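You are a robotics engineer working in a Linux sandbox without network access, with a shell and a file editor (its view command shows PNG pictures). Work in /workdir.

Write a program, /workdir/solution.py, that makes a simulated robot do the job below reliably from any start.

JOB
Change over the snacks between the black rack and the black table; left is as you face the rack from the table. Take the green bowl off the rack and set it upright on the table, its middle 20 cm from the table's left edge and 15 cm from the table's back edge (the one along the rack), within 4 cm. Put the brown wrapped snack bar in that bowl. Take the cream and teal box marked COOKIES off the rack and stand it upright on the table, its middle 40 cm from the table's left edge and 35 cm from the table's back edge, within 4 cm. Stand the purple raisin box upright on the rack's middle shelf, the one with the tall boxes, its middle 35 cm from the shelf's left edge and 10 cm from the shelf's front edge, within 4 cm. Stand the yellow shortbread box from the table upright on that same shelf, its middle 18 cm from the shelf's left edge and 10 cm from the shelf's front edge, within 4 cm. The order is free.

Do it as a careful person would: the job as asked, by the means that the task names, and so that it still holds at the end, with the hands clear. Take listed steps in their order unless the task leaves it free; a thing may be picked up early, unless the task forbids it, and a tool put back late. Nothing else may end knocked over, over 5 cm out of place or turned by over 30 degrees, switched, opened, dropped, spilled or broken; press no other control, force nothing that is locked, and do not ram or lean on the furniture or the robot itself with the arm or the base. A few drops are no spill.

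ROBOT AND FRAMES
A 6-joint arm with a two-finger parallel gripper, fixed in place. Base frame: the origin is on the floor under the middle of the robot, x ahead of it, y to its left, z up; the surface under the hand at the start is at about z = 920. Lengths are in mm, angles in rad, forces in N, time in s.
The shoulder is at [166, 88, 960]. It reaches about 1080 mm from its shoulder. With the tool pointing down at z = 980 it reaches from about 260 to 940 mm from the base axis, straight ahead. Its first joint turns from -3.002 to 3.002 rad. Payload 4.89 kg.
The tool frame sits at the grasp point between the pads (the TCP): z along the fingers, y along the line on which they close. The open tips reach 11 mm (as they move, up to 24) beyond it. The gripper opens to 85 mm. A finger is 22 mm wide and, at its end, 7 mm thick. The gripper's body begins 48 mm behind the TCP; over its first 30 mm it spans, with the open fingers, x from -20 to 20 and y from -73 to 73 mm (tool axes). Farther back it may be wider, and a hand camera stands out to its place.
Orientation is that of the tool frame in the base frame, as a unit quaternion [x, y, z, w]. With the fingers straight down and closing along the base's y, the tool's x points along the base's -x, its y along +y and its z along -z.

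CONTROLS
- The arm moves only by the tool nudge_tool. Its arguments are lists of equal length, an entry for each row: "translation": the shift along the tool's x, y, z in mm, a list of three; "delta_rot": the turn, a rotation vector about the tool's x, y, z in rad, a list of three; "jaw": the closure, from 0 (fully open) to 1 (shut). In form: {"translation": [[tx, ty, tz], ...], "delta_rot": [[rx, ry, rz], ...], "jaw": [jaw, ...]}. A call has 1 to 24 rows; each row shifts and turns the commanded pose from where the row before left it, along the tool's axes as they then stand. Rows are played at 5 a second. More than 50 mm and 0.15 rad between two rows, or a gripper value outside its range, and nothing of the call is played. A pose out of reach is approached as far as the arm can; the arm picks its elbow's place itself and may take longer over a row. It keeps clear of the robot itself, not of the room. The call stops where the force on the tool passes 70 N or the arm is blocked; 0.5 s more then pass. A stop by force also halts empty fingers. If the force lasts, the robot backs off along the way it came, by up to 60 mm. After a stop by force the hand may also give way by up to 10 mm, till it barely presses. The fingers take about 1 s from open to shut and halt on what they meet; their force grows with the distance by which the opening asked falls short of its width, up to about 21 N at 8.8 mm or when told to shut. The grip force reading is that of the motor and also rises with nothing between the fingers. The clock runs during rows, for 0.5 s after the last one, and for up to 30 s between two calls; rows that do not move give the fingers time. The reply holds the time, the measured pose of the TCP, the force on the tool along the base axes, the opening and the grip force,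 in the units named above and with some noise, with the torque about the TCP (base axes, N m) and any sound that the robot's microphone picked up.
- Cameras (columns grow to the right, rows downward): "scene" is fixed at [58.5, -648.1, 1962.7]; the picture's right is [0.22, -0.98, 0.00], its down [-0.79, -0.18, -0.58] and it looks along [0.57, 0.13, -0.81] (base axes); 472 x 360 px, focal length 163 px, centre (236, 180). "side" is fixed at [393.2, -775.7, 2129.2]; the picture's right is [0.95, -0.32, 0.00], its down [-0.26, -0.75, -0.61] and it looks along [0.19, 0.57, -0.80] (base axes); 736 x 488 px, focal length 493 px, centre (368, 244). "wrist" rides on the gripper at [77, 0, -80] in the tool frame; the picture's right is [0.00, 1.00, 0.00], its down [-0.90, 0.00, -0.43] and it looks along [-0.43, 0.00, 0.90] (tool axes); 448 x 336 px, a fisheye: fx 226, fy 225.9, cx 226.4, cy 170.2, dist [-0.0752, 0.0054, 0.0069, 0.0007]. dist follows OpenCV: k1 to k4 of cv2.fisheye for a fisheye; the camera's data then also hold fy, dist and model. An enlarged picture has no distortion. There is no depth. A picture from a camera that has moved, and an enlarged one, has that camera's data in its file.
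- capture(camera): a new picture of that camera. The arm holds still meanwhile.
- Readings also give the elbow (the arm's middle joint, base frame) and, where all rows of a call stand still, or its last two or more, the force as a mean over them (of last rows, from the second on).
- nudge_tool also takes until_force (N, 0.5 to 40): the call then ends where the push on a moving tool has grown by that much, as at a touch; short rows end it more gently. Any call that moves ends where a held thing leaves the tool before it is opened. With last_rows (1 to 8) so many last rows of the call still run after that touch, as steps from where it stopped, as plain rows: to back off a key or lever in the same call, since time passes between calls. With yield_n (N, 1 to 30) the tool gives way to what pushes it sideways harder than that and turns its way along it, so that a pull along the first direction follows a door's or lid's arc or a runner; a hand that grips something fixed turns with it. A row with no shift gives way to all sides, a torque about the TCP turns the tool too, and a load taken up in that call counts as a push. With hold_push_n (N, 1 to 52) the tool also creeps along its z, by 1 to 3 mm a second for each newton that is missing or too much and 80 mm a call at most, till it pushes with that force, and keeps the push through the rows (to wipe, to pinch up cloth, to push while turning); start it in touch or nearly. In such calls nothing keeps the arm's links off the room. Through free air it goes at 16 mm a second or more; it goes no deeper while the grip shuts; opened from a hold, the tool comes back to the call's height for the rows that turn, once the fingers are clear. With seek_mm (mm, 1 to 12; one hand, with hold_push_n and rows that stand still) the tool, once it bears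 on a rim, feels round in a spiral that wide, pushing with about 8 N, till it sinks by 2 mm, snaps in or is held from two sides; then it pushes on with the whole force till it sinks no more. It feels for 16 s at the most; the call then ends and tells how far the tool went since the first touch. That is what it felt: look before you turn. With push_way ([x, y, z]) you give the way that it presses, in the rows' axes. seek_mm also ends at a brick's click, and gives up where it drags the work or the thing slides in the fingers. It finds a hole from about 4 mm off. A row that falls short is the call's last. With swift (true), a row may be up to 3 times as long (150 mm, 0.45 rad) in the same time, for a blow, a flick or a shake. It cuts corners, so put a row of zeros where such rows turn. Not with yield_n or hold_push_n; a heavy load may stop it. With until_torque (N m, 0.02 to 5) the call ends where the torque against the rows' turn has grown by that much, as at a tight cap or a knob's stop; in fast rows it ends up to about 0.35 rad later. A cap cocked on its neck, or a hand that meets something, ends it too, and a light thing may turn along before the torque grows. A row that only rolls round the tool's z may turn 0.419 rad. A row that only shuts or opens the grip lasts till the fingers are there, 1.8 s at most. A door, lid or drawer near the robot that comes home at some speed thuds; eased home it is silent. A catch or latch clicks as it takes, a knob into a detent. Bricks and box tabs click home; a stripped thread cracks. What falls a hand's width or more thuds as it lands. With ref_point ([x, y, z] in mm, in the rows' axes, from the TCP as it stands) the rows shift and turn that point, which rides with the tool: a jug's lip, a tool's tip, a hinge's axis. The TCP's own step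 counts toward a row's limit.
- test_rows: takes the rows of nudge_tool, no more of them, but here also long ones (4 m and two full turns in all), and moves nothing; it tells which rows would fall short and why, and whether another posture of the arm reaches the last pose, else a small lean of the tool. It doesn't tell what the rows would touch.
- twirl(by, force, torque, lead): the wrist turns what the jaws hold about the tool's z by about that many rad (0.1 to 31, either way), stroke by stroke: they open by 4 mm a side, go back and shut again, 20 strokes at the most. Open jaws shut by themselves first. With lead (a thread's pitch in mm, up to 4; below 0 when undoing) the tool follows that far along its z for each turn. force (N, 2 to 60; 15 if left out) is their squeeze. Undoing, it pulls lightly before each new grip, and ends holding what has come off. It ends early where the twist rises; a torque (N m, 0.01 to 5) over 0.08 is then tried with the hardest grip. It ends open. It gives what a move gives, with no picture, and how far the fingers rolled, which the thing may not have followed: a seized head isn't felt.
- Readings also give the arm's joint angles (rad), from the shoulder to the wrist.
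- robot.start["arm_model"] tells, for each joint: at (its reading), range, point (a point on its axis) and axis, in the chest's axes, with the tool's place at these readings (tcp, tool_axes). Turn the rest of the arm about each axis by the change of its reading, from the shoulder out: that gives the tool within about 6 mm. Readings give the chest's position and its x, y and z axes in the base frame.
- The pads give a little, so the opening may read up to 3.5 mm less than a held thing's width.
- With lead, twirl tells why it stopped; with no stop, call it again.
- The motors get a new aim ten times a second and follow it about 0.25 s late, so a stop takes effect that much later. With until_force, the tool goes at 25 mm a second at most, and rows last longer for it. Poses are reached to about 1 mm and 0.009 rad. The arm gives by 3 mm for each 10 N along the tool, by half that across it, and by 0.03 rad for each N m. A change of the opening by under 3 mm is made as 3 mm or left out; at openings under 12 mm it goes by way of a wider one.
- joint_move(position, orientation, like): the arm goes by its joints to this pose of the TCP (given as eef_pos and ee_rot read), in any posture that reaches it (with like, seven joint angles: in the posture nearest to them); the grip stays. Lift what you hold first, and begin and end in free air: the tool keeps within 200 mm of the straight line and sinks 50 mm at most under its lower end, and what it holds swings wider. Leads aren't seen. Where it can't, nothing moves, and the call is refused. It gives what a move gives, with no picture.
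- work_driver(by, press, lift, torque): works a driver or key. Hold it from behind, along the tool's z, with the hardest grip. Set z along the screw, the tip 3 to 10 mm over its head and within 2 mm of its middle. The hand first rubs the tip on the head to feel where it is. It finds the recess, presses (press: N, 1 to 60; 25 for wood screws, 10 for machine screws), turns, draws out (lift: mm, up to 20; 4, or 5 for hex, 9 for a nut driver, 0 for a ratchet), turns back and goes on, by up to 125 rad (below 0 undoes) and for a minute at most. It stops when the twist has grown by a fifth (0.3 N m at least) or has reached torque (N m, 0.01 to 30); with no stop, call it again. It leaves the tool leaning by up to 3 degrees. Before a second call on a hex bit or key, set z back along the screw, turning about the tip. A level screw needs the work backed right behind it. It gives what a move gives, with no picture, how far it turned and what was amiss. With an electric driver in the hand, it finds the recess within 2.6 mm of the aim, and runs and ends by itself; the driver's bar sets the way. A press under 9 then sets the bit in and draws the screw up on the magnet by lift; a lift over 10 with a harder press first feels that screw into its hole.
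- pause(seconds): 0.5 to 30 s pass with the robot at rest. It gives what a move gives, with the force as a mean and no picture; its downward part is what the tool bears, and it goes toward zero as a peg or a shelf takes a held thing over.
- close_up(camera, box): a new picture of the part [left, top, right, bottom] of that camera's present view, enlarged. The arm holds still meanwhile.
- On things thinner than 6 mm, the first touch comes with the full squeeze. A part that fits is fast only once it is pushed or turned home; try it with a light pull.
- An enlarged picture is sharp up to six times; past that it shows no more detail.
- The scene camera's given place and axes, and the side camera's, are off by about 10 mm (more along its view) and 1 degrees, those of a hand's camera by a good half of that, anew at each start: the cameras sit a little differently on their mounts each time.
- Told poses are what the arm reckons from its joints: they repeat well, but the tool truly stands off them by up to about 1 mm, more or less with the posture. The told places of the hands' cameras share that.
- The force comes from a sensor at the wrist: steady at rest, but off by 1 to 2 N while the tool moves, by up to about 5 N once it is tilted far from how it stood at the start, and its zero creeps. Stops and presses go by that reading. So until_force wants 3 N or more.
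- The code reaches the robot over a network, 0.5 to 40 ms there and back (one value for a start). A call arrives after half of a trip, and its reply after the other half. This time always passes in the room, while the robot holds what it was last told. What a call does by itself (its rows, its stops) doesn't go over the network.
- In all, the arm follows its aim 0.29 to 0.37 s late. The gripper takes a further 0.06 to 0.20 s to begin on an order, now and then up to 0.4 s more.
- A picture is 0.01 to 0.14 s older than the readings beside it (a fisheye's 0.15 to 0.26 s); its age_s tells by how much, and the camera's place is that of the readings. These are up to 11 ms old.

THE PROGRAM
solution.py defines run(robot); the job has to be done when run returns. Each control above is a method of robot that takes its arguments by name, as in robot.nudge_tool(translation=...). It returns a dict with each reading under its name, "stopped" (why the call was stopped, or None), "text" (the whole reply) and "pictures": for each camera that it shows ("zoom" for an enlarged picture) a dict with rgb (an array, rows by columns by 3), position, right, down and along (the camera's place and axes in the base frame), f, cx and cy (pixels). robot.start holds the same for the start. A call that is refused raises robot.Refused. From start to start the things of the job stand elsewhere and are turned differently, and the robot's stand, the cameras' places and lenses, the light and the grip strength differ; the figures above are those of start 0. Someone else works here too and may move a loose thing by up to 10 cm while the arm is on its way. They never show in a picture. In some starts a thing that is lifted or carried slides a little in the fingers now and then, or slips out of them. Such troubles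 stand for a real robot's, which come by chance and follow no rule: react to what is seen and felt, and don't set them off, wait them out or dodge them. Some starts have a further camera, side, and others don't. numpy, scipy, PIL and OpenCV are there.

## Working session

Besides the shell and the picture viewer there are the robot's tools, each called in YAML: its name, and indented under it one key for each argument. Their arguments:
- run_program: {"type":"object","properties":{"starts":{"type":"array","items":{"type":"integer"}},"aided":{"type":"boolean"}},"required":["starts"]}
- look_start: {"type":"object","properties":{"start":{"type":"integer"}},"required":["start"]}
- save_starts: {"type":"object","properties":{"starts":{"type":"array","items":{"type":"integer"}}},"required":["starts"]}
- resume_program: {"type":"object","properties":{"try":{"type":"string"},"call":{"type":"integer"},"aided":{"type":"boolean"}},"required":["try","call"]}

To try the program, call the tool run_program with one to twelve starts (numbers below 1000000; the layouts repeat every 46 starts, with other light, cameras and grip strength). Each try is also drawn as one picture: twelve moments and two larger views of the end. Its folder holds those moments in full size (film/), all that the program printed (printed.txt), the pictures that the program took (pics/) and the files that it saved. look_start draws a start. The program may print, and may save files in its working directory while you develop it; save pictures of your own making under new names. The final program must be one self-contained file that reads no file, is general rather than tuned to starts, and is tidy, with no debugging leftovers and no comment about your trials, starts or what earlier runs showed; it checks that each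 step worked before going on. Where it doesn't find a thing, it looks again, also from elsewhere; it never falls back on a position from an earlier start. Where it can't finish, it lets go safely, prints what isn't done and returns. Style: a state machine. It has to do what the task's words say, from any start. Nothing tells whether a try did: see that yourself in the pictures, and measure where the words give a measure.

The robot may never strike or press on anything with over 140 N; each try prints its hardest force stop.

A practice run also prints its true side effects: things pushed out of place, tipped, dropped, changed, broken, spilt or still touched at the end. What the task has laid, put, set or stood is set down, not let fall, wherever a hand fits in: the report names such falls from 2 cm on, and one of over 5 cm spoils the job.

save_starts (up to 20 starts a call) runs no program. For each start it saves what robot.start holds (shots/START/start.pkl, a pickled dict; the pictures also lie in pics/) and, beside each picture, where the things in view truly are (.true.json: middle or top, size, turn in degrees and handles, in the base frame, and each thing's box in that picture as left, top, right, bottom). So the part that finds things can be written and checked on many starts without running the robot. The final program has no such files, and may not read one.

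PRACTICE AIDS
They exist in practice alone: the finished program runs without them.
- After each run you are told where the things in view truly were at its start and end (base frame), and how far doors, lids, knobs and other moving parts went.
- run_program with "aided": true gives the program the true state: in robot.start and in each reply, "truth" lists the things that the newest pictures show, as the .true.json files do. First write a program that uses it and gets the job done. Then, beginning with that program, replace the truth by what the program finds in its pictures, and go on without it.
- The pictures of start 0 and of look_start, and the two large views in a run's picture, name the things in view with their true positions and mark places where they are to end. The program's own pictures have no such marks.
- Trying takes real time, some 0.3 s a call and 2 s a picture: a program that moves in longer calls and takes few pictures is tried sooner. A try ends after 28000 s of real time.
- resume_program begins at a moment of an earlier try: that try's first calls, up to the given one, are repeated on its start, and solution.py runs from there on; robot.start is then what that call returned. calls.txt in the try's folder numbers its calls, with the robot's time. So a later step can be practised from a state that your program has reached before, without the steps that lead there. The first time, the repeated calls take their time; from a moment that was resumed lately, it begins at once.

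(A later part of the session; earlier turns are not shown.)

run_program:
  starts: [94,104,105,111,112,121,139,108,109,114]
  aided: true

```text
start 94: the program ran to its end; ended at 786 s after 348 calls; force stops 0; side effects: none; picture: runs/044_start94/film.png
truly, at the start (base frame, mm): bowl middle [822.0, -92.0, 1290.0], turned -45.0 degrees; black table top [745.0, -764.0, 920.0], turned -45.0 degrees; cookie box middle [903.0, -246.0, 1327.0], turned -50.0 degrees; raisin box middle [496.0, -336.0, 987.0], turned -141.0 degrees; rack's box shelf top [1012.0, 47.0, 1265.0], turned -45.0 degrees; shortbread box middle [759.0, -481.0, 957.0], turned -38.0 degrees; snack bar middle [694.0, -229.0, 931.0], turned 36.0 degrees
truly, at the end (base frame, mm): bowl middle [553.0, -197.0, 945.0], turned 90.0 degrees; black table top [745.0, -764.0, 920.0], turned -45.0 degrees; cookie box middle [550.0, -479.0, 982.0], turned 45.0 degrees; raisin box middle [804.0, -41.0, 1332.0], turned -145.0 degrees; rack's box shelf top [1012.0, 47.0, 1265.0], turned -45.0 degrees; shortbread box middle [685.0, 80.0, 1302.0], turned 35.0 degrees; snack bar middle [547.0, -192.0, 959.0], turned -30.0 degrees; mug middle [825.0, -161.0, 1614.0], turned -98.0 degrees; bowl middle [947.0, -268.0, 1602.0], turned -45.0 degrees
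truly, parts that move: left table drawer slides from 0 (shut) to 330 (open) mm: 0 at the start, 0 to 0 on the way, 0 at the end
  follow 35 green bowl same err [-94.4  13.    0. ]
set_down: the snack bar did not touch down
  follow 36 green bowl same err [-113.9   18.3    0. ]
set_down: the snack bar did not touch down
  follow 37 green bowl same err [-113.9   18.3    0. ]
set_down: the snack bar did not touch down
  follow 38 green bowl same err [-113.9   18.3    0. ]
set_down: the snack bar did not touch down
  follow 39 green bowl [-93.  71.   0.] err [-113.9   18.3    0. ]
aim_at_bowl: the bowl is not where it was
  TEXT carry ['heard: thud']
  PLAY carry stopped in row 23: the held thing left the tool; the command [ 363.9 -595.6 1032.4] aim [ 360. -600. 1027.] 
carry: the shortbread box has left the fingers
All done.
t 786 real 709 pics 71 room [2.  1.4 0.2]

start 104: the program ran to its end; ended at 551 s after 233 calls; force stops 0; side effects: none; picture: runs/044_start104/film.png
truly, at the start (base frame, mm): bowl middle [879.0, 18.0, 1290.0], turned -92.0 degrees; black table top [745.0, -764.0, 920.0], turned -45.0 degrees; cookie box middle [948.0, -208.0, 1327.0], turned -112.0 degrees; raisin box middle [433.0, -386.0, 987.0], turned -94.0 degrees; rack's box shelf top [1012.0, 47.0, 1265.0], turned -45.0 degrees; shortbread box middle [681.0, -570.0, 957.0], turned -100.0 degrees; snack bar middle [879.0, -412.0, 931.0], turned -21.0 degrees
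truly, at the end (base frame, mm): bowl middle [552.0, -194.0, 945.0], turned 6.0 degrees; black table top [745.0, -764.0, 920.0], turned -45.0 degrees; cookie box middle [553.0, -478.0, 982.0], turned -145.0 degrees; raisin box middle [433.0, -386.0, 987.0], turned -94.0 degrees; rack's box shelf top [1012.0, 47.0, 1265.0], turned -45.0 degrees; shortbread box middle [681.0, -570.0, 957.0], turned -100.0 degrees; snack bar middle [879.0, -412.0, 931.0], turned -21.0 degrees; kettle corn box middle [1081.0, -326.0, 1345.0], turned 41.0 degrees
truly, parts that move: left table drawer slides from 0 (shut) to 330 (open) mm: 0 at the start, 0 to 0 on the way, 0 at the end
  search 23 cookie box 2 merit 1.36 [ 401. -348.  982.] yaw 81 tilt 0 err [0.4 0.8 0.6]
  search 25 cookie box 2 merit 1.17 [ 401. -349.  982.] yaw 80 tilt 0 err [1.3 0.5 0.3]
  search 27 cookie box 2 merit 1.31 [ 401. -349.  982.] yaw 81 tilt 0 err [1.8 0.5 0.8]
  search 30 cookie box 3 merit 0.72 None None err None
  search 33 cookie box 3 merit 0.84 None None err None
  search 35 shortbread box 2 merit 1.01 None None err None
  search 37 shortbread box 2 merit 1.35 [ 556. -322.  958.] yaw 125 tilt 0 err [0.2 0.5 0.4]
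  search 39 shortbread box 2 merit 1.35 [ 556. -321.  958.] yaw 126 tilt 0 err [-0.5  0.4  0.7]
  search 44 shortbread box 2 merit 1.28 [ 556. -323.  958.] yaw 125 tilt 0 err [ 1.  -0.6  0.4]
  search 46 shortbread box 2 merit 1.31 [ 556. -321.  958.] yaw 126 tilt 0 err [-0.5  0.4  0.9]
  search 48 shortbread box 2 merit 1.19 [ 556. -322.  958.] yaw 126 tilt 0 err [-0.1  0.1  0.7]
  search 51 shortbread box 3 merit 0.90 None None err None
Not done: cookie box, shortbread box, raisin box, snack bar
t 551 real 438 pics 58 room [0.8 0.4 0.1]

start 105: the program ran to its end; ended at 652 s after 283 calls; force stops 0; side effects: raisin box tipped; picture: runs/044_start105/film.png
truly, at the start (base frame, mm): bowl middle [837.0, 5.0, 1290.0], turned 37.0 degrees; black table top [815.0, -694.0, 920.0], turned -45.0 degrees; cookie box middle [1069.0, -79.0, 1327.0], turned 28.0 degrees; raisin box middle [565.0, -303.0, 987.0], turned 39.0 degrees; rack's box shelf top [1083.0, 118.0, 1265.0], turned -45.0 degrees; shortbread box middle [830.0, -398.0, 957.0], turned 164.0 degrees; snack bar middle [906.0, -244.0, 931.0], turned -49.0 degrees
truly, at the end (base frame, mm): bowl middle [623.0, -129.0, 945.0], turned 146.0 degrees; black table top [815.0, -694.0, 920.0], turned -45.0 degrees; cookie box middle [619.0, -412.0, 982.0], turned 55.0 degrees; raisin box middle [874.0, 29.0, 1332.0], turned -135.0 degrees; rack's box shelf top [1083.0, 118.0, 1265.0], turned -45.0 degrees; shortbread box middle [755.0, 150.0, 1302.0], turned -145.0 degrees; snack bar middle [616.0, -124.0, 959.0], turned -30.0 degrees; mug middle [896.0, -90.0, 1614.0], turned -98.0 degrees; bowl middle [1018.0, -197.0, 1602.0], turned -45.0 degrees
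truly, parts that move: left table drawer slides from 0 (shut) to 330 (open) mm: 0 at the start, 0 to 0 on the way, 0 at the end
  down cookie box dz 26
  TEXT carry ['heard: thud']
  PLAY carry stopped in row 15: the held thing left the tool; the command [ 345.7 -158.2 1325.1] aim [ 345.2 -158.8 1325. ] 
carry: the raisin box has left the fingers
  search 27 raisin box 2 merit 1.75 [ 333. -259.  969.] yaw 83 tilt 90 err [  1.1   0.3 -88.9]
  search 29 raisin box 2 merit 1.64 [ 332. -259.  969.] yaw 82 tilt 90 err [  1.7   0.4 -89.9]
  follow 32 raisin box same err [  1.7   0.4 -89.9]
All done.
t 652 real 553 pics 59 room [ 2.8 -0.1 -0.1]

start 111: the program ran to its end; ended at 558 s after 239 calls; force stops 0; side effects: none; picture: runs/044_start111/film.png
truly, at the start (base frame, mm): bowl middle [802.0, -49.0, 1290.0], turned -82.0 degrees; black table top [745.0, -764.0, 920.0], turned -45.0 degrees; cookie box middle [968.0, -205.0, 1327.0], turned -5.0 degrees; raisin box middle [448.0, -362.0, 987.0], turned -125.0 degrees; rack's box shelf top [1012.0, 47.0, 1265.0], turned -45.0 degrees; shortbread box middle [725.0, -532.0, 957.0], turned 12.0 degrees; snack bar middle [815.0, -398.0, 931.0], turned -42.0 degrees
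truly, at the end (base frame, mm): bowl middle [553.0, -194.0, 945.0], turned 43.0 degrees; black table top [745.0, -764.0, 920.0], turned -45.0 degrees; cookie box middle [550.0, -480.0, 982.0], turned 45.0 degrees; raisin box middle [804.0, -42.0, 1332.0], turned -145.0 degrees; rack's box shelf top [1012.0, 47.0, 1265.0], turned -45.0 degrees; shortbread box middle [684.0, 77.0, 1302.0], turned 45.0 degrees; snack bar middle [546.0, -189.0, 959.0], turned -30.0 degrees; mug middle [825.0, -161.0, 1614.0], turned -98.0 degrees; bowl middle [947.0, -268.0, 1602.0], turned -45.0 degrees; kettle corn box middle [1081.0, -326.0, 1345.0], turned 41.0 degrees
truly, parts that move: pastry box flap turns from 0 (shut) to 170 (open) degrees: -0 at the start, -0 to -0 on the way, -0 at the end; left table drawer slides from 0 (shut) to 330 (open) mm: 0 at the start, 0 to 0 on the way, 0 at the end
  down cookie box dz 25
  PLAY carry stopped in row 7: the held thing left the tool; the commande [ 389.2 -119.7 1031.9] aim [ 195.2 -147.6 1031.9] 
carry: the snack bar has left the fingers
All done.
t 558 real 451 pics 52 room [ 0.8 -2.3 -0.1]

start 112: the program ran to its end; ended at 558 s after 239 calls; force stops 0; side effects: none; picture: runs/044_start112/film.png
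truly, at the start (base frame, mm): bowl middle [725.0, -91.0, 1290.0], turned -126.0 degrees; black table top [674.0, -764.0, 920.0], turned -45.0 degrees; cookie box middle [860.0, -215.0, 1327.0], turned 19.0 degrees; raisin box middle [313.0, -377.0, 987.0], turned 142.0 degrees; rack's box shelf top [941.0, 47.0, 1265.0], turned -45.0 degrees; shortbread box middle [615.0, -570.0, 957.0], turned -145.0 degrees; snack bar middle [700.0, -382.0, 931.0], turned 162.0 degrees; mug middle [754.0, -161.0, 1614.0], turned -98.0 degrees
truly, at the end (base frame, mm): bowl middle [479.0, -194.0, 945.0], turned -24.0 degrees; black table top [674.0, -764.0, 920.0], turned -45.0 degrees; cookie box middle [480.0, -475.0, 982.0], turned 25.0 degrees; raisin box middle [733.0, -35.0, 1332.0], turned -145.0 degrees; rack's box shelf top [941.0, 47.0, 1265.0], turned -45.0 degrees; shortbread box middle [611.0, 83.0, 1302.0], turned -85.0 degrees; snack bar middle [470.0, -185.0, 958.0], turned 150.0 degrees; mug middle [754.0, -161.0, 1614.0], turned -98.0 degrees; bowl middle [876.0, -268.0, 1602.0], turned -45.0 degrees
truly, parts that move: left table drawer slides from 0 (shut) to 330 (open) mm: 0 at the start, 0 to 0 on the way, 0 at the end
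All done.
t 558 real 504 pics 50 room [ 4.8 -1.8 -0.1]

start 121: the program ran to its end; ended at 563 s after 241 calls; force stops 0; side effects: none; picture: runs/044_start121/film.png
truly, at the start (base frame, mm): bowl middle [902.0, 94.0, 1290.0], turned 81.0 degrees; black table top [815.0, -694.0, 920.0], turned -45.0 degrees; cookie box middle [957.0, -171.0, 1327.0], turned -52.0 degrees; raisin box middle [541.0, -299.0, 987.0], turned 66.0 degrees; rack's box shelf top [1083.0, 118.0, 1265.0], turned -45.0 degrees; shortbread box middle [753.0, -486.0, 957.0], turned 21.0 degrees; snack bar middle [837.0, -258.0, 931.0], turned -17.0 degrees
truly, at the end (base frame, mm): bowl middle [625.0, -126.0, 945.0], turned -178.0 degrees; black table top [815.0, -694.0, 920.0], turned -45.0 degrees; cookie box middle [624.0, -408.0, 982.0], turned 65.0 degrees; raisin box middle [877.0, 29.0, 1332.0], turned 45.0 degrees; rack's box shelf top [1083.0, 118.0, 1265.0], turned -45.0 degrees; shortbread box middle [757.0, 150.0, 1302.0], turned 35.0 degrees; snack bar middle [616.0, -124.0, 959.0], turned -15.0 degrees; mug middle [896.0, -90.0, 1614.0], turned -98.0 degrees; bowl middle [1018.0, -197.0, 1602.0], turned -45.0 degrees
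truly, parts that move: left table drawer slides from 0 (shut) to 330 (open) mm: 0 at the start, 0 to 0 on the way, 0 at the end
All done.
t 563 real 465 pics 52 room [-0.5 -1.   0.1]

start 139: the program ran to its end; ended at 645 s after 267 calls; force stops 0; side effects: none; picture: runs/044_start139/film.png
truly, at the start (base frame, mm): bowl middle [769.0, -549.0, 1290.0], turned -2.0 degrees; black table top [85.0, -967.0, 920.0], turned -90.0 degrees; cookie box middle [696.0, -708.0, 1327.0], turned 31.0 degrees; raisin box middle [214.0, -473.0, 987.0], turned -57.0 degrees; rack's box shelf top [849.0, -583.0, 1265.0], turned -90.0 degrees; shortbread box middle [318.0, -779.0, 957.0], turned -4.0 degrees; snack bar middle [377.0, -660.0, 931.0], turned -56.0 degrees
truly, at the end (base frame, mm): bowl middle [354.0, -429.0, 945.0], turned 166.0 degrees; cookie box middle [154.0, -628.0, 982.0], turned 160.0 degrees; raisin box middle [643.0, -496.0, 1332.0], turned -160.0 degrees; rack's box shelf top [849.0, -583.0, 1265.0], turned -90.0 degrees; shortbread box middle [643.0, -327.0, 1302.0], turned 39.0 degrees; snack bar middle [351.0, -420.0, 959.0], turned -60.0 degrees; mug middle [569.0, -598.0, 1614.0], turned -143.0 degrees; bowl middle [580.0, -759.0, 1602.0], turned -90.0 degrees; kettle corn box middle [634.0, -895.0, 1345.0], turned -4.0 degrees
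truly, parts that move: pastry box flap turns from 0 (shut) to 170 (open) degrees: -0 at the start, -0 to -0 on the way, -0 at the end
  follow 13 green bowl [-4. 77.  0.] err [-74.7  -8.1   0. ]
The green bowl is not where it was.
  PLAY take stopped in row 3: the held thing left the tool; the commande [ 506.3  157.1 1309.5] aim [ 506.2  156.9 1310.1] 
All done.
t 645 real 598 pics 53 room [ 2.1 -3.2  0. ]

start 108: the program ran to its end; ended at 687 s after 270 calls; force stops 0; side effects: none; picture: runs/044_start108/film.png
truly, at the start (base frame, mm): bowl middle [817.0, 36.0, 1290.0], turned -151.0 degrees; black table top [815.0, -694.0, 920.0], turned -45.0 degrees; cookie box middle [1039.0, -105.0, 1327.0], turned 55.0 degrees; raisin box middle [551.0, -262.0, 987.0], turned -85.0 degrees; rack's box shelf top [1083.0, 118.0, 1265.0], turned -45.0 degrees; shortbread box middle [812.0, -443.0, 957.0], turned 66.0 degrees; snack bar middle [762.0, -304.0, 931.0], turned -13.0 degrees
truly, at the end (base frame, mm): bowl middle [623.0, -124.0, 945.0], turned -40.0 degrees; black table top [815.0, -694.0, 920.0], turned -45.0 degrees; cookie box middle [623.0, -408.0, 982.0], turned 35.0 degrees; raisin box middle [877.0, 31.0, 1332.0], turned 4.0 degrees; rack's box shelf top [1083.0, 118.0, 1265.0], turned -45.0 degrees; shortbread box middle [756.0, 152.0, 1302.0], turned 35.0 degrees; snack bar middle [614.0, -120.0, 959.0], turned -15.0 degrees; mug middle [896.0, -91.0, 1614.0], turned -98.0 degrees; bowl middle [1018.0, -197.0, 1602.0], turned -45.0 degrees
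truly, parts that move: left table drawer slides from 0 (shut) to 330 (open) mm: 0 at the start, 0 to 0 on the way, 0 at the end
All done.
t 686 real 585 pics 55 room [ 1.4 -1.6 -0.1]

start 109: the program ran to its end; ended at 535 s after 231 calls; force stops 0; side effects: none; picture: runs/044_start109/film.png
truly, at the start (base frame, mm): bowl middle [906.0, 44.0, 1290.0], turned 94.0 degrees; black table top [815.0, -694.0, 920.0], turned -45.0 degrees; cookie box middle [1037.0, -113.0, 1327.0], turned -116.0 degrees; raisin box middle [495.0, -307.0, 987.0], turned 98.0 degrees; rack's box shelf top [1083.0, 118.0, 1265.0], turned -45.0 degrees; shortbread box middle [792.0, -438.0, 957.0], turned 45.0 degrees; snack bar middle [748.0, -240.0, 931.0], turned -90.0 degrees
truly, at the end (base frame, mm): bowl middle [623.0, -125.0, 945.0], turned -141.0 degrees; black table top [815.0, -694.0, 920.0], turned -45.0 degrees; cookie box middle [620.0, -409.0, 982.0], turned -145.0 degrees; raisin box middle [874.0, 29.0, 1332.0], turned -165.0 degrees; rack's box shelf top [1083.0, 118.0, 1265.0], turned -45.0 degrees; shortbread box middle [757.0, 150.0, 1302.0], turned 85.0 degrees; snack bar middle [614.0, -123.0, 959.0], turned 179.0 degrees; mug middle [896.0, -90.0, 1614.0], turned -98.0 degrees; bowl middle [1018.0, -197.0, 1602.0], turned -45.0 degrees; kettle corn box middle [1152.0, -255.0, 1345.0], turned 41.0 degrees
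truly, parts that move: pastry box flap turns from 0 (shut) to 170 (open) degrees: -0 at the start, -0 to -0 on the way, -0 at the end
  down cookie box dz 13
All done.
t 535 real 431 pics 48 room [ 1.6 -1.   0.3]

start 114: the program ran to its end; ended at 652 s after 282 calls; force stops 0; side effects: none; picture: runs/044_start114/film.png
truly, at the start (base frame, mm): bowl middle [683.0, -18.0, 1290.0], turned 140.0 degrees; black table top [674.0, -764.0, 920.0], turned -45.0 degrees; cookie box middle [934.0, -143.0, 1327.0], turned 78.0 degrees; raisin box middle [380.0, -348.0, 987.0], turned 65.0 degrees; rack's box shelf top [941.0, 47.0, 1265.0], turned -45.0 degrees; shortbread box middle [651.0, -509.0, 957.0], turned 45.0 degrees; snack bar middle [567.0, -302.0, 931.0], turned -147.0 degrees
truly, at the end (base frame, mm): bowl middle [480.0, -195.0, 945.0], turned -55.0 degrees; black table top [674.0, -764.0, 920.0], turned -45.0 degrees; cookie box middle [479.0, -477.0, 982.0], turned 25.0 degrees; raisin box middle [734.0, -40.0, 1332.0], turned 55.0 degrees; rack's box shelf top [941.0, 47.0, 1265.0], turned -45.0 degrees; shortbread box middle [615.0, 80.0, 1302.0], turned 95.0 degrees; snack bar middle [469.0, -191.0, 958.0], turned 165.0 degrees; mug middle [754.0, -161.0, 1614.0], turned -98.0 degrees; bowl middle [876.0, -268.0, 1602.0], turned -45.0 degrees; kettle corn box middle [1011.0, -326.0, 1345.0], turned 41.0 degrees
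truly, parts that move: pastry box flap turns from 0 (shut) to 170 (open) degrees: -0 at the start, -0 to -0 on the way, -0 at the end; left table drawer slides from 0 (shut) to 330 (open) mm: 0 at the start, 0 to 0 on the way, 0 at the end
  PLAY carry stopped in row 23: the held thing left the tool; the command [ 260.7 -120.6 1015.7] aim [ 260.  -122.  1015.9] 
carry: the green bowl has left the fingers
  down cookie box dz 14
  PLAY lift stopped in row 7: the held thing left the tool; the commande [ 338.7 -157.9  986.4] aim [ 338.5 -157.6 1001.3] 
lift: the snack bar has left the fingers
All done.
t 652 real 530 pics 60 room [ 1.9 -1.2  0.1]
```

```bash
cd /workdir; cat runs/044_start104/notes.txt | cut -c1-200; ls runs/044_start104/pics | head -5; cat showlog.py; cat sl.py; cat mont.py
```

```text
[25] tune 5 fit 0.94 mount [0. 0. 0. 0. 0. 0.] roomerr [-1.1  3.4 -0.1]
[49] tune 8 fit 1.03 mount [ 6.9  5.5 -1.6  0.2 -0.5 -0.4] roomerr [0.8 0.4 0.1]
[73] tune 11 fit 1.03 mount [ 6.   5.3 -3.9  0.2 -0.3 -0.4] roomerr [0.8 0.4 0.1]
[73]   search 10 green bowl 3 merit 1.93 [ 278.  236. 1290.] yaw 0 tilt 0 err [-2.1  0.6  0. ]
[73]   search 10 cookie box 3 merit 1.44 [ 488.  122. 1327.] yaw 113 tilt 0 err [ 0.4 -0.2 -0.1]
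[73]   search 10 shortbread box 8 merit 1.50 [ 557. -321.  958.] yaw 126 tilt 0 err [0.4 1.4 1.2]
[73]   search 10 raisin box 8 merit 1.47 [ 252. -368.  988.] yaw 132 tilt 0 err [1.  0.7 0.8]
[73]   search 10 snack bar 8 merit 2.09 [584. -69. 930.] yaw 24 tilt 0 err [0.6 0.7 0.4]
[94] tune 13 fit 1.03 mount [ 5.9  6.1 -2.7  0.3 -0.4 -0.4] roomerr [0.8 0.4 0.1]
[94]   search 12 green bowl 2 merit 1.93 [ 277.  232. 1290.] yaw 0 tilt 0 err [-0.  -2.2  0. ]
[94] PLAN green bowl az90 dip48 cam-0.0 cost24 lowFalse to [ 200. -150.  944.]
[103]   follow 13 green bowl same err [-0.  -2.2  0. ]
[108]    ask 0.0 4.3 19.7
[108] took 4.3 19.7 give 0.40
[126] down dz -0.0 [-0.   0.6  0.8] 4.0 19.8
[141] tune 16 fit 1.03 mount [ 6.   6.1 -2.9  0.3 -0.4 -0.4] roomerr [0.8 0.4 0.1]
[141]   search 15 green bowl 2 merit 2.15 [ 197. -147.  944.] yaw 100 tilt 0 err [-0.2  1.7  0. ]
[160]   search 17 cookie box 2 merit 1.56 [ 487.  122. 1327.] yaw 112 tilt 0 err [ 0.5 -0.8 -0.9]
[160] PLAN cookie box az85 dip20 cam-0.9 cost33 lowTrue to [ 300.  135. 1327.]
[168]   follow 18 cookie box same err [ 0.5 -0.8 -0.9]
[174]    ask 39.3 40.0 0.8
[176]    ask 29.6 33.7 12.9
[176] took 33.7 12.9 give 0.40
[188] down dz 0.3 [ 0.3 -1.   0.7] 33.7 12.5
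[210]   search 20 cookie box 2 merit 1.46 [ 298.  129. 1327.] yaw 70 tilt 0 err [ 1.2  1.3 -0.1]
[210] PLAN cookie box az70 dip15 cam1.0 cost24 lowFalse to [ 400. -350.  982.]
[218]   follow 21 cookie box same err [ 1.2  1.3 -0.1]
[224]    ask 39.3 40.0 0.0
[226]    ask 29.6 33.7 12.0
[226] took 33.7 12.0 give 0.40
[243] down dz -0.5 [ 0.8 -0.4  0.9] 33.7 11.9
[265]   search 23 cookie box 2 merit 1.36 [ 401. -348.  982.] yaw 81 tilt 0 err [0.4 0.8 0.6]
[280]   search 25 cookie box 2 merit 1.17 [ 401. -349.  982.] yaw 80 tilt 0 err [1.3 0.5 0.3]
[296]   search 27 cookie box 2 merit 1.31 [ 401. -349.  982.] yaw 81 tilt 0 err [1.8 0.5 0.8]
[321]   search 30 cookie box 3 merit 0.72 None None err None
[345]   search 33 cookie box 3 merit 0.84 None None err None
[363]   search 35 shortbread box 2 merit 1.01 None None err None
[378]   search 37 shortbread box 2 merit 1.35 [ 556. -322.  958.] yaw 125 tilt 0 err [0.2 0.5 0.4]
[396]   search 39 shortbread box 2 merit 1.35 [ 556. -321.  958.] yaw 126 tilt 0 err [-0.5  0.4  0.7]
[417]   search 42 shortbread box 3 merit 1.53 [ 556. -321.  958.] yaw 126 tilt 0 err [-0.3  0.4  0.7]
[434]   search 44 shortbread box 2 merit 1.28 [ 556. -323.  958.] yaw 125 tilt 0 err [ 1.  -0.6  0.4]
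[455]   search 46 shortbread box 2 merit 1.31 [ 556. -321.  958.] yaw 126 tilt 0 err [-0.5  0.4  0.9]
[476]   search 48 shortbread box 2 merit 1.19 [ 556. -322.  958.] yaw 126 tilt 0 err [-0.1  0.1  0.7]
[501]   search 51 shortbread box 3 merit 0.90 None None err None
[514]   search 53 raisin box 2 merit 1.85 [ 251. -368.  988.] yaw 131 tilt 0 err [0.6 0.2 0.4]
[533]   search 55 green bowl 2 merit 2.11 [ 198. -147.  944.] yaw 0 tilt 0 err [-0.1  1.3  0. ]
[551]   search 57 snack bar 2 merit 1.98 [583. -69. 930.] yaw 24 tilt 0 err [-0.3  1.1  0.4]
000_scene.json
000_scene.png
000_side.json
000_side.png
000_wrist.json
import sys,pickle
from mont import *
def show(run,cam=None,cols=4,scale=1.0,out='v/a.png',sel=None,gam=1):
    L=pickle.load(open(f'runs/{run}/log.pkl','rb'))
    I=[(k,l['pic']['rgb'][...,::-1]) for k,l in enumerate(L) if cam in(None,l['cam'])]
    if sel: I=[I[k] for k in sel if k<len(I)]
    mont([cv2.resize(((i/255.)**gam*255).astype(np.uint8),None,fx=448/i.shape[1],fy=448/i.shape[1],interpolation=cv2.INTER_AREA) for k,i in I],out,cols,scale,[k for k,i in I])
import sys,pickle
from mont import *
L=pickle.load(open(f'runs/{sys.argv[1]}/log.pkl','rb'))
ids=[i for i in eval(sys.argv[2]) if 0<i<len(L)]
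mont([L[i]['pic']['rgb'][...,::-1].copy() for i in ids],sys.argv[3] if len(sys.argv)>3 else 'v/a.png',int(sys.argv[5]) if len(sys.argv)>5 else 5,float(sys.argv[4]) if len(sys.argv)>4 else 0.72,[f"{i} {L[i]['state']}" for i in ids])
import sys,cv2,numpy as np
def mont(files,out,cols,scale=1.0,labels=None):
    ims=[cv2.imread(f) if isinstance(f,str) else f for f in files]
    ims=[cv2.resize(i,None,fx=scale,fy=scale,interpolation=cv2.INTER_AREA if scale<1 else cv2.INTER_CUBIC) for i in ims]
    h=max(i.shape[0] for i in ims); w=max(i.shape[1] for i in ims)
    rows=(len(ims)+cols-1)//cols
    M=np.zeros((rows*h,cols*w,3),np.uint8)
    for k,i in enumerate(ims):
        r,c=divmod(k,cols); M[r*h:r*h+i.shape[0],c*w:c*w+i.shape[1]]=i
        if labels: cv2.putText(M,str(labels[k]),(c*w+5,r*h+18),0,0.6,(0,255,255),2)
    cv2.imwrite(out,M)
```

View /workdir/runs/044_start105/film.png

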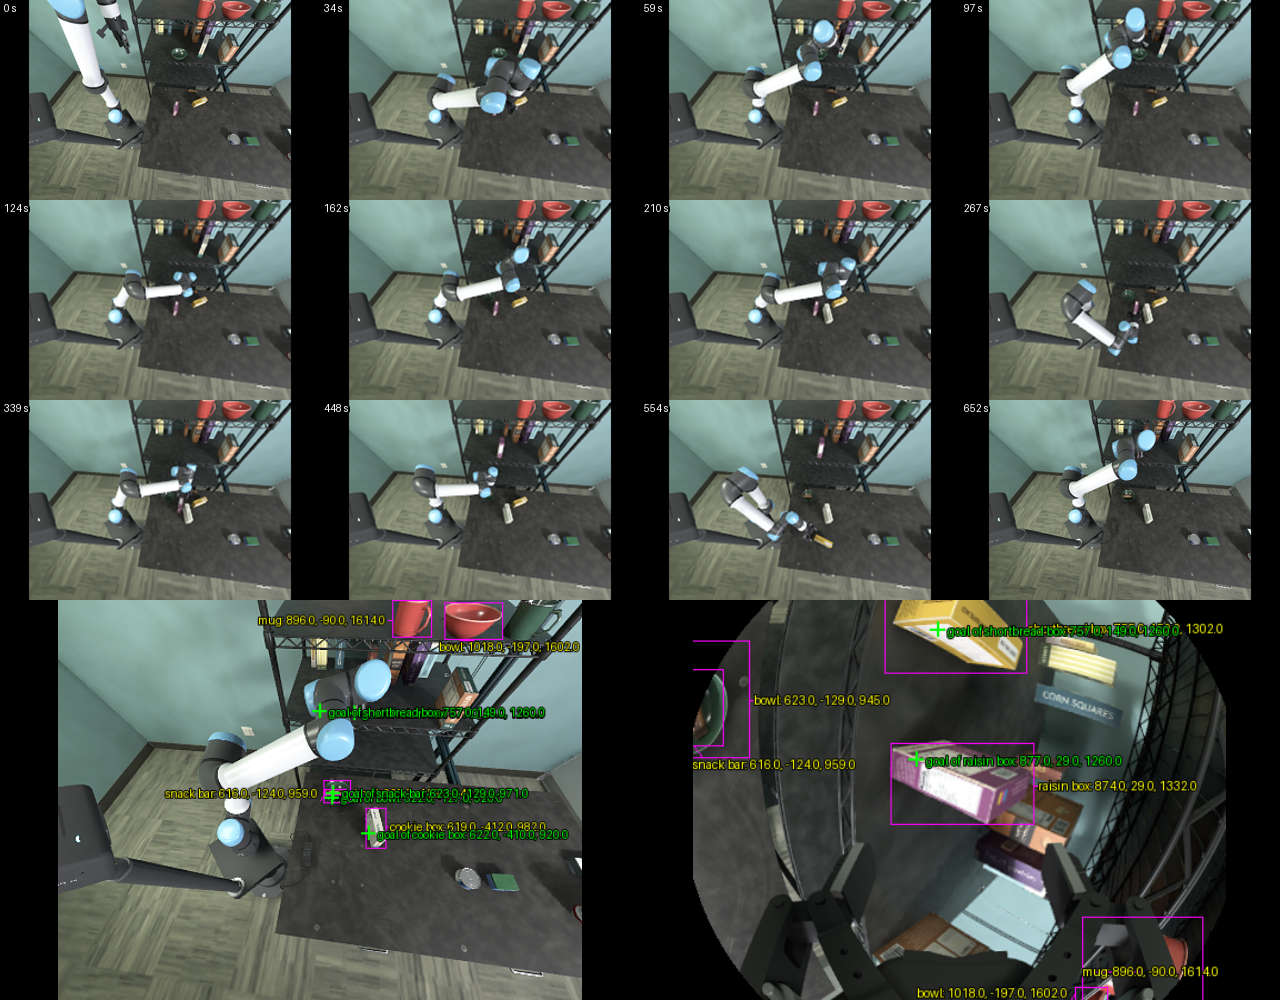

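```bash
cd /workdir; cut -c1-170 runs/044_start105/notes.txt | sed -n '22,70p'; python sl.py 044_start105 '[23,24,25,26,27,28,29,30,31,32,33,34]' v/a.png 0.9 4; python sl.py 044_start104 '[22,23,24,25,26,27,28,29,30,34,35,36]' v/b.png 0.9 4
```

```text
[176]    ask 30.7 33.6 14.1
[176] took 33.6 14.1 give 0.31
[194] down dz 26.3 [-4.9  1.1 -1.6] 33.6 13.0
[194]   down cookie box dz 26
[216]   search 20 cookie box 2 merit 2.13 [ 400. -354.  982.] yaw 100 tilt 0 err [0.5 1.3 0.1]
[234]   search 22 shortbread box 2 merit 2.13 [ 540. -196.  958.] yaw 29 tilt 0 err [ 1.6 -0.3 -0.3]
[247]   search 24 raisin box 2 merit 2.04 [ 285. -316.  988.] yaw 84 tilt 0 err [-1.1  1.3  0.4]
[247] PLAN raisin box az84 dip15 cam-1.0 cost3 lowFalse to [ 269.  139. 1332.]
[264]   follow 25 raisin box same err [-1.1  1.3  0.4]
[270]    ask 38.3 38.8 0.1
[272]    ask 29.7 33.6 18.6
[273]    ask 40.1 40.4 0.1
[275]    ask 31.5 34.0 12.1
[275] took 34.0 12.1 give 0.31
[281]   TEXT carry ['heard: thud']
[281]   PLAY carry stopped in row 15: the held thing left the tool; the command [ 345.7 -158.2 1325.1] aim [ 345.2 -158.8 1325. ] 
[304]   search 27 raisin box 2 merit 1.75 [ 333. -259.  969.] yaw 83 tilt 90 err [  1.1   0.3 -88.9]
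[314]   search 29 raisin box 2 merit 1.64 [ 332. -259.  969.] yaw 82 tilt 90 err [  1.7   0.4 -89.9]
[332]   search 31 shortbread box 2 merit 2.12 [ 541. -196.  958.] yaw 29 tilt 0 err [ 0.3  0.4 -0.3]
[332] PLAN raisin box az-98 dip65 cam0.4 cost21 lowFalse to [ 269.  139. 1332.]
[340]   follow 32 raisin box same err [  1.7   0.4 -89.9]
[346]    ask 38.3 38.4 0.0
[347]    ask 29.7 33.6 18.5
[349]    ask 40.0 40.4 0.0
[350]    ask 31.4 34.0 12.7
[350] took 34.0 12.7 give 0.31
[368] down dz 9.4 [-3.5 -0.4  0.4] 34.0 13.0
[396]   search 34 raisin box 2 merit 1.86 [ 269.  139. 1332.] yaw 90 tilt 0 err [-0.3 -1.6 -0.3]
[407]   search 36 shortbread box 2 merit 2.21 [ 540. -194.  958.] yaw 28 tilt 0 err [ 0.9 -1.1 -1. ]
[419]   search 38 green bowl 2 merit 2.12 [ 201. -150.  944.] yaw 110 tilt 0 err [-1.2 -1.3  0. ]
[429]   search 40 snack bar 2 merit 2.07 [483. -32. 930.] yaw -4 tilt 0 err [-3.  -0.2  0.5]
[429] PLAN snack bar az-4 dip75 cam-0.3 cost10 lowFalse to [ 193. -152.  964.]
[435]   follow 41 snack bar same err [-3.  -0.2  0.5]
[440]    ask 38.2 38.4 0.0
[442]    ask 30.6 33.6 12.6
[442] took 33.6 12.6 give 0.31
[450]   follow 42 green bowl same err [-1.2 -1.3  0. ]
[456] down dz -5.2 [ 0.1 -0.8  0.7] 33.6 12.9
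[478]   search 44 green bowl 2 merit 1.66 [ 204. -150.  944.] yaw 110 tilt 0 err [ 0.8 -1.   0. ]
[491]   search 46 shortbread box 2 merit 2.25 [ 541. -195.  958.] yaw 29 tilt 0 err [ 0.2 -0.1 -0.3]
[491] PLAN shortbread box az29 dip65 cam-0.4 cost15 lowFalse to [ 360. -600.  958.]
[499]   follow 47 shortbread box same err [ 0.2 -0.1 -0.3]
[505]    ask 47.3 47.2 0.4
[507]    ask 38.7 41.2 11.6
[507] took 41.2 11.6 give 0.31
[523] down dz 7.4 [ 2.3 -0.6 -0.1] 40.8 12.3
[547]   search 49 shortbread box 2 merit 2.08 [ 358. -601.  958.] yaw 160 tilt 0 err [2.2 0.6 0.1]
[547] PLAN shortbread box az-20 dip50 cam-0.6 cost34 lowFalse to [  99.  139. 1302.]
[554]   follow 50 shortbread box same err [2.2 0.6 0.1]
```

View /workdir/v/a.png

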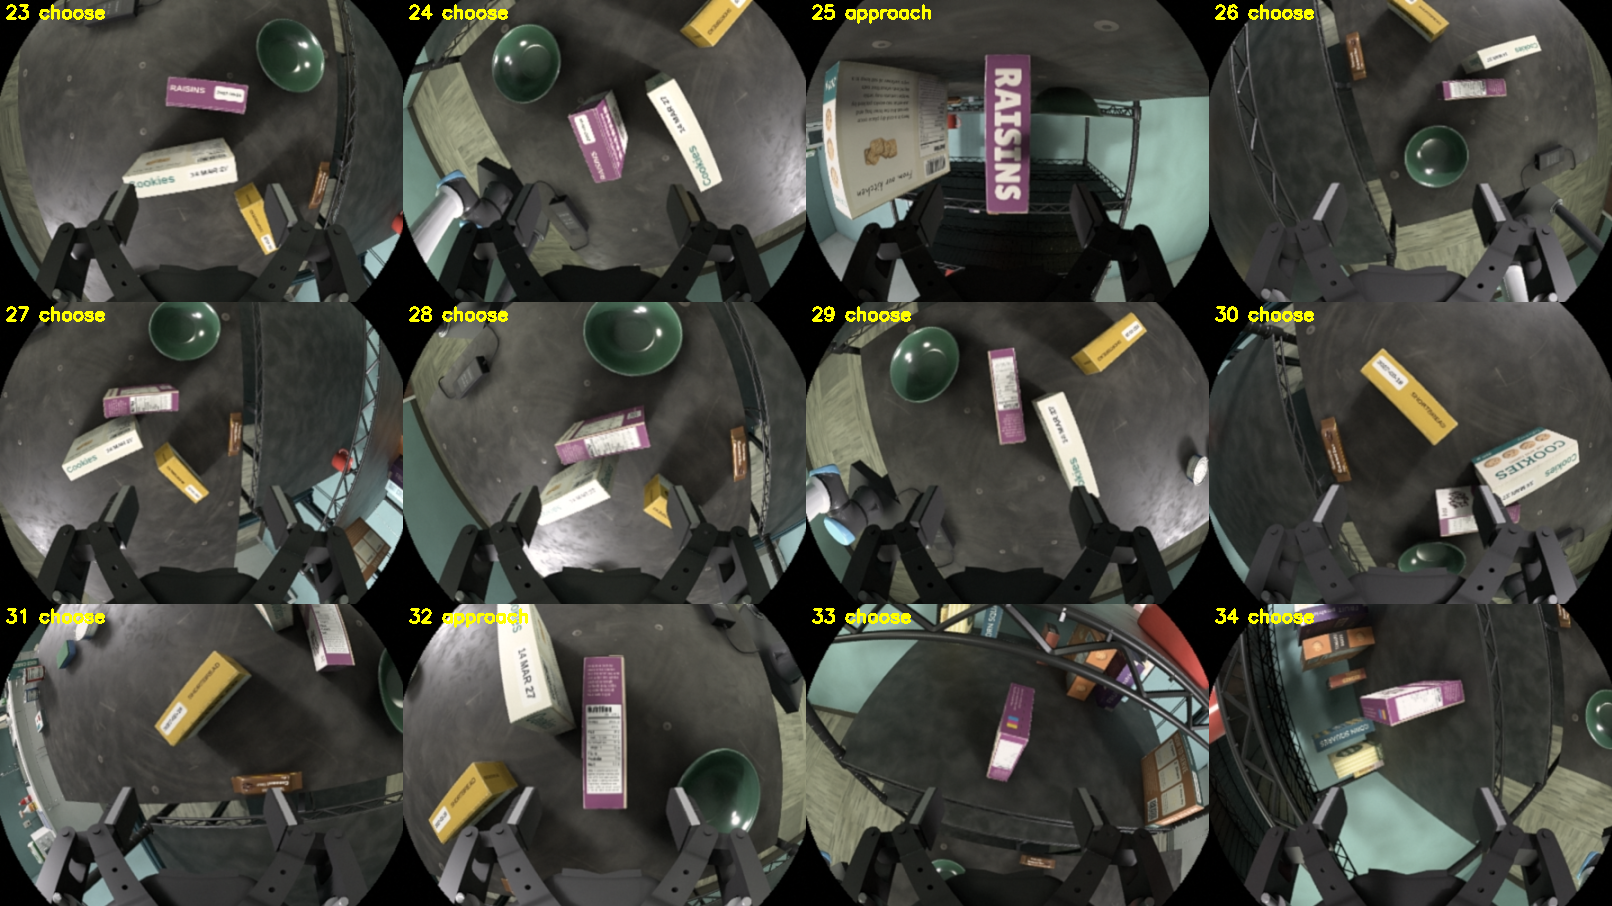

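View /workdir/v/b.png

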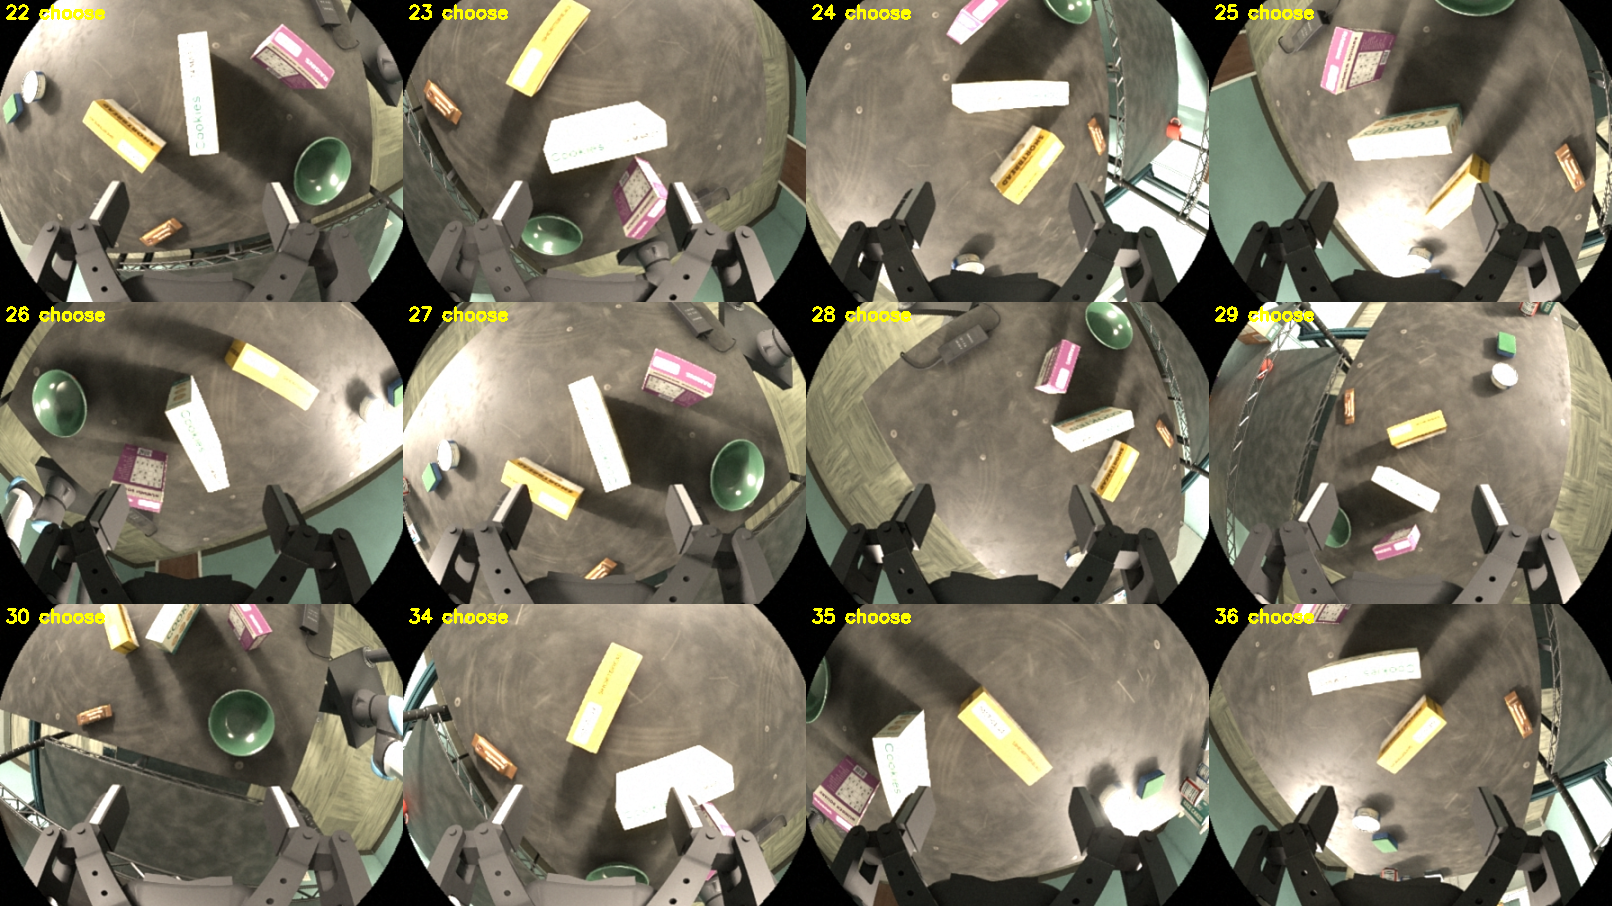

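```bash
cd /workdir; cut -c1-170 runs/044_start94/notes.txt | grep -n -A16 'PLAN snack' | head -40; python sl.py 044_start94 '[31,32,33,34,35,36,39,40]' v/a.png 0.9 4; ls runs/*/log.pkl | awk -F/ '{print $2}' | tr '\n' ' '; du -sh runs; df -h . | tail -1
```

```text
38:[348] PLAN snack bar az81 dip90 cam-0.0 cost0 lowFalse to [ 193. -156.  964.]
39-[356]   follow 34 snack bar same err [-0.1  0.7 -0.5]
40-[362]    ask 38.2 38.4 0.0
41-[364]    ask 30.0 33.6 13.2
42-[364] took 33.6 13.2 give 0.37
43-[371]   follow 35 green bowl same err [-94.4  13.    0. ]
44-[385]   follow 36 green bowl same err [-113.9   18.3    0. ]
45-[400]   follow 37 green bowl same err [-113.9   18.3    0. ]
46-[414]   follow 38 green bowl same err [-113.9   18.3    0. ]
47-[430]   follow 39 green bowl [-93.  71.   0.] err [-113.9   18.3    0. ]
48-[442] down dz -0.9 [0.8 0.3 0.5] 33.6 14.0
49-[458]   search 41 snack bar 2 merit 2.17 [ 441. -152.  930.] yaw 0 tilt 0 err [-0.7 -1.5 -0.2]
50-[473]   search 43 green bowl 2 merit 1.97 [104. -81. 944.] yaw 149 tilt 0 err [1.9 3.2 0. ]
51-[473] PLAN green bowl az70 dip62 cam-0.0 cost0 lowFalse to [ 200. -150.  944.]
52-[482]   follow 44 green bowl same err [1.9 3.2 0. ]
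53-[487]    ask 0.0 4.8 25.9
54-[487] took 4.8 25.9 give 0.37
--
59:[550] PLAN snack bar az0 dip90 cam-0.0 cost0 lowFalse to [ 193. -149.  964.]
60-[562]   follow 51 snack bar same err [-1.3 -1.5 -0.2]
61-[568]    ask 38.2 38.0 0.0
62-[569]    ask 30.0 33.6 13.1
63-[569] took 33.6 13.1 give 0.37
64-[577]   follow 52 green bowl same err [ 1.1 -0.6  0. ]
65-[583] down dz -5.0 [0.8 0.2 1.4] 33.6 12.8
66-[605]   search 54 green bowl 2 merit 1.56 [ 203. -147.  944.] yaw 0 tilt 0 err [ 0.  -1.3  0. ]
67-[618]   search 56 shortbread box 2 merit 2.19 [ 548. -203.  958.] yaw 6 tilt 0 err [-1.  -0.4 -1.3]
68-[618] PLAN shortbread box az6 dip65 cam-0.4 cost15 lowFalse to [ 360. -600.  958.]
69-[626]   follow 57 shortbread box same err [-1.  -0.4 -1.3]
70-[632]    ask 47.3 47.2 0.1
71-[634]    ask 38.0 41.2 12.6
72-[634] took 41.2 12.6 give 0.37
73-[642]   TEXT carry ['heard: thud']
74-[642]   PLAY carry stopped in row 23: the held thing left the tool; the command [ 363.9 -595.6 1032.4] aim [ 360. -600. 1027.] 
75-[670]   search 59 shortbread box 2 merit 2.09 [ 390. -578.  958.] yaw -12 tilt 0 err [-1.3 -0.3 -0.5]
005_start0 006_start0 007_start0 007_start3 008_start17 008_start21 008_start43 009_start17 009_start21 009_start43 009_start5 010_start0 010_start1 011_start13 011_start17 011_start2 011_start26 011_start27 011_start35 011_start36 011_start4 011_start43 011_start45 011_start7 011_start9 025_start0 025_start3 026_start101 026_start110 026_start113 026_start119 026_start127 026_start128 026_start129 026_start131 026_start135 026_start137 026_start93 026_start96 032_start140 032_start146 032_start150 032_start151 032_start154 032_start157 032_start158 032_start162 032_start167 032_start175 032_start178 032_start182 043_start158 043_start167 043_start182 043_start55 043_start60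 043_start91 044_start104 044_start105 044_start108 044_start109 044_start111 044_start112 044_start114 044_start121 044_start139 044_start94 2.6G	runs
/dev/vda        252G  4.2G   78G   6% /
```

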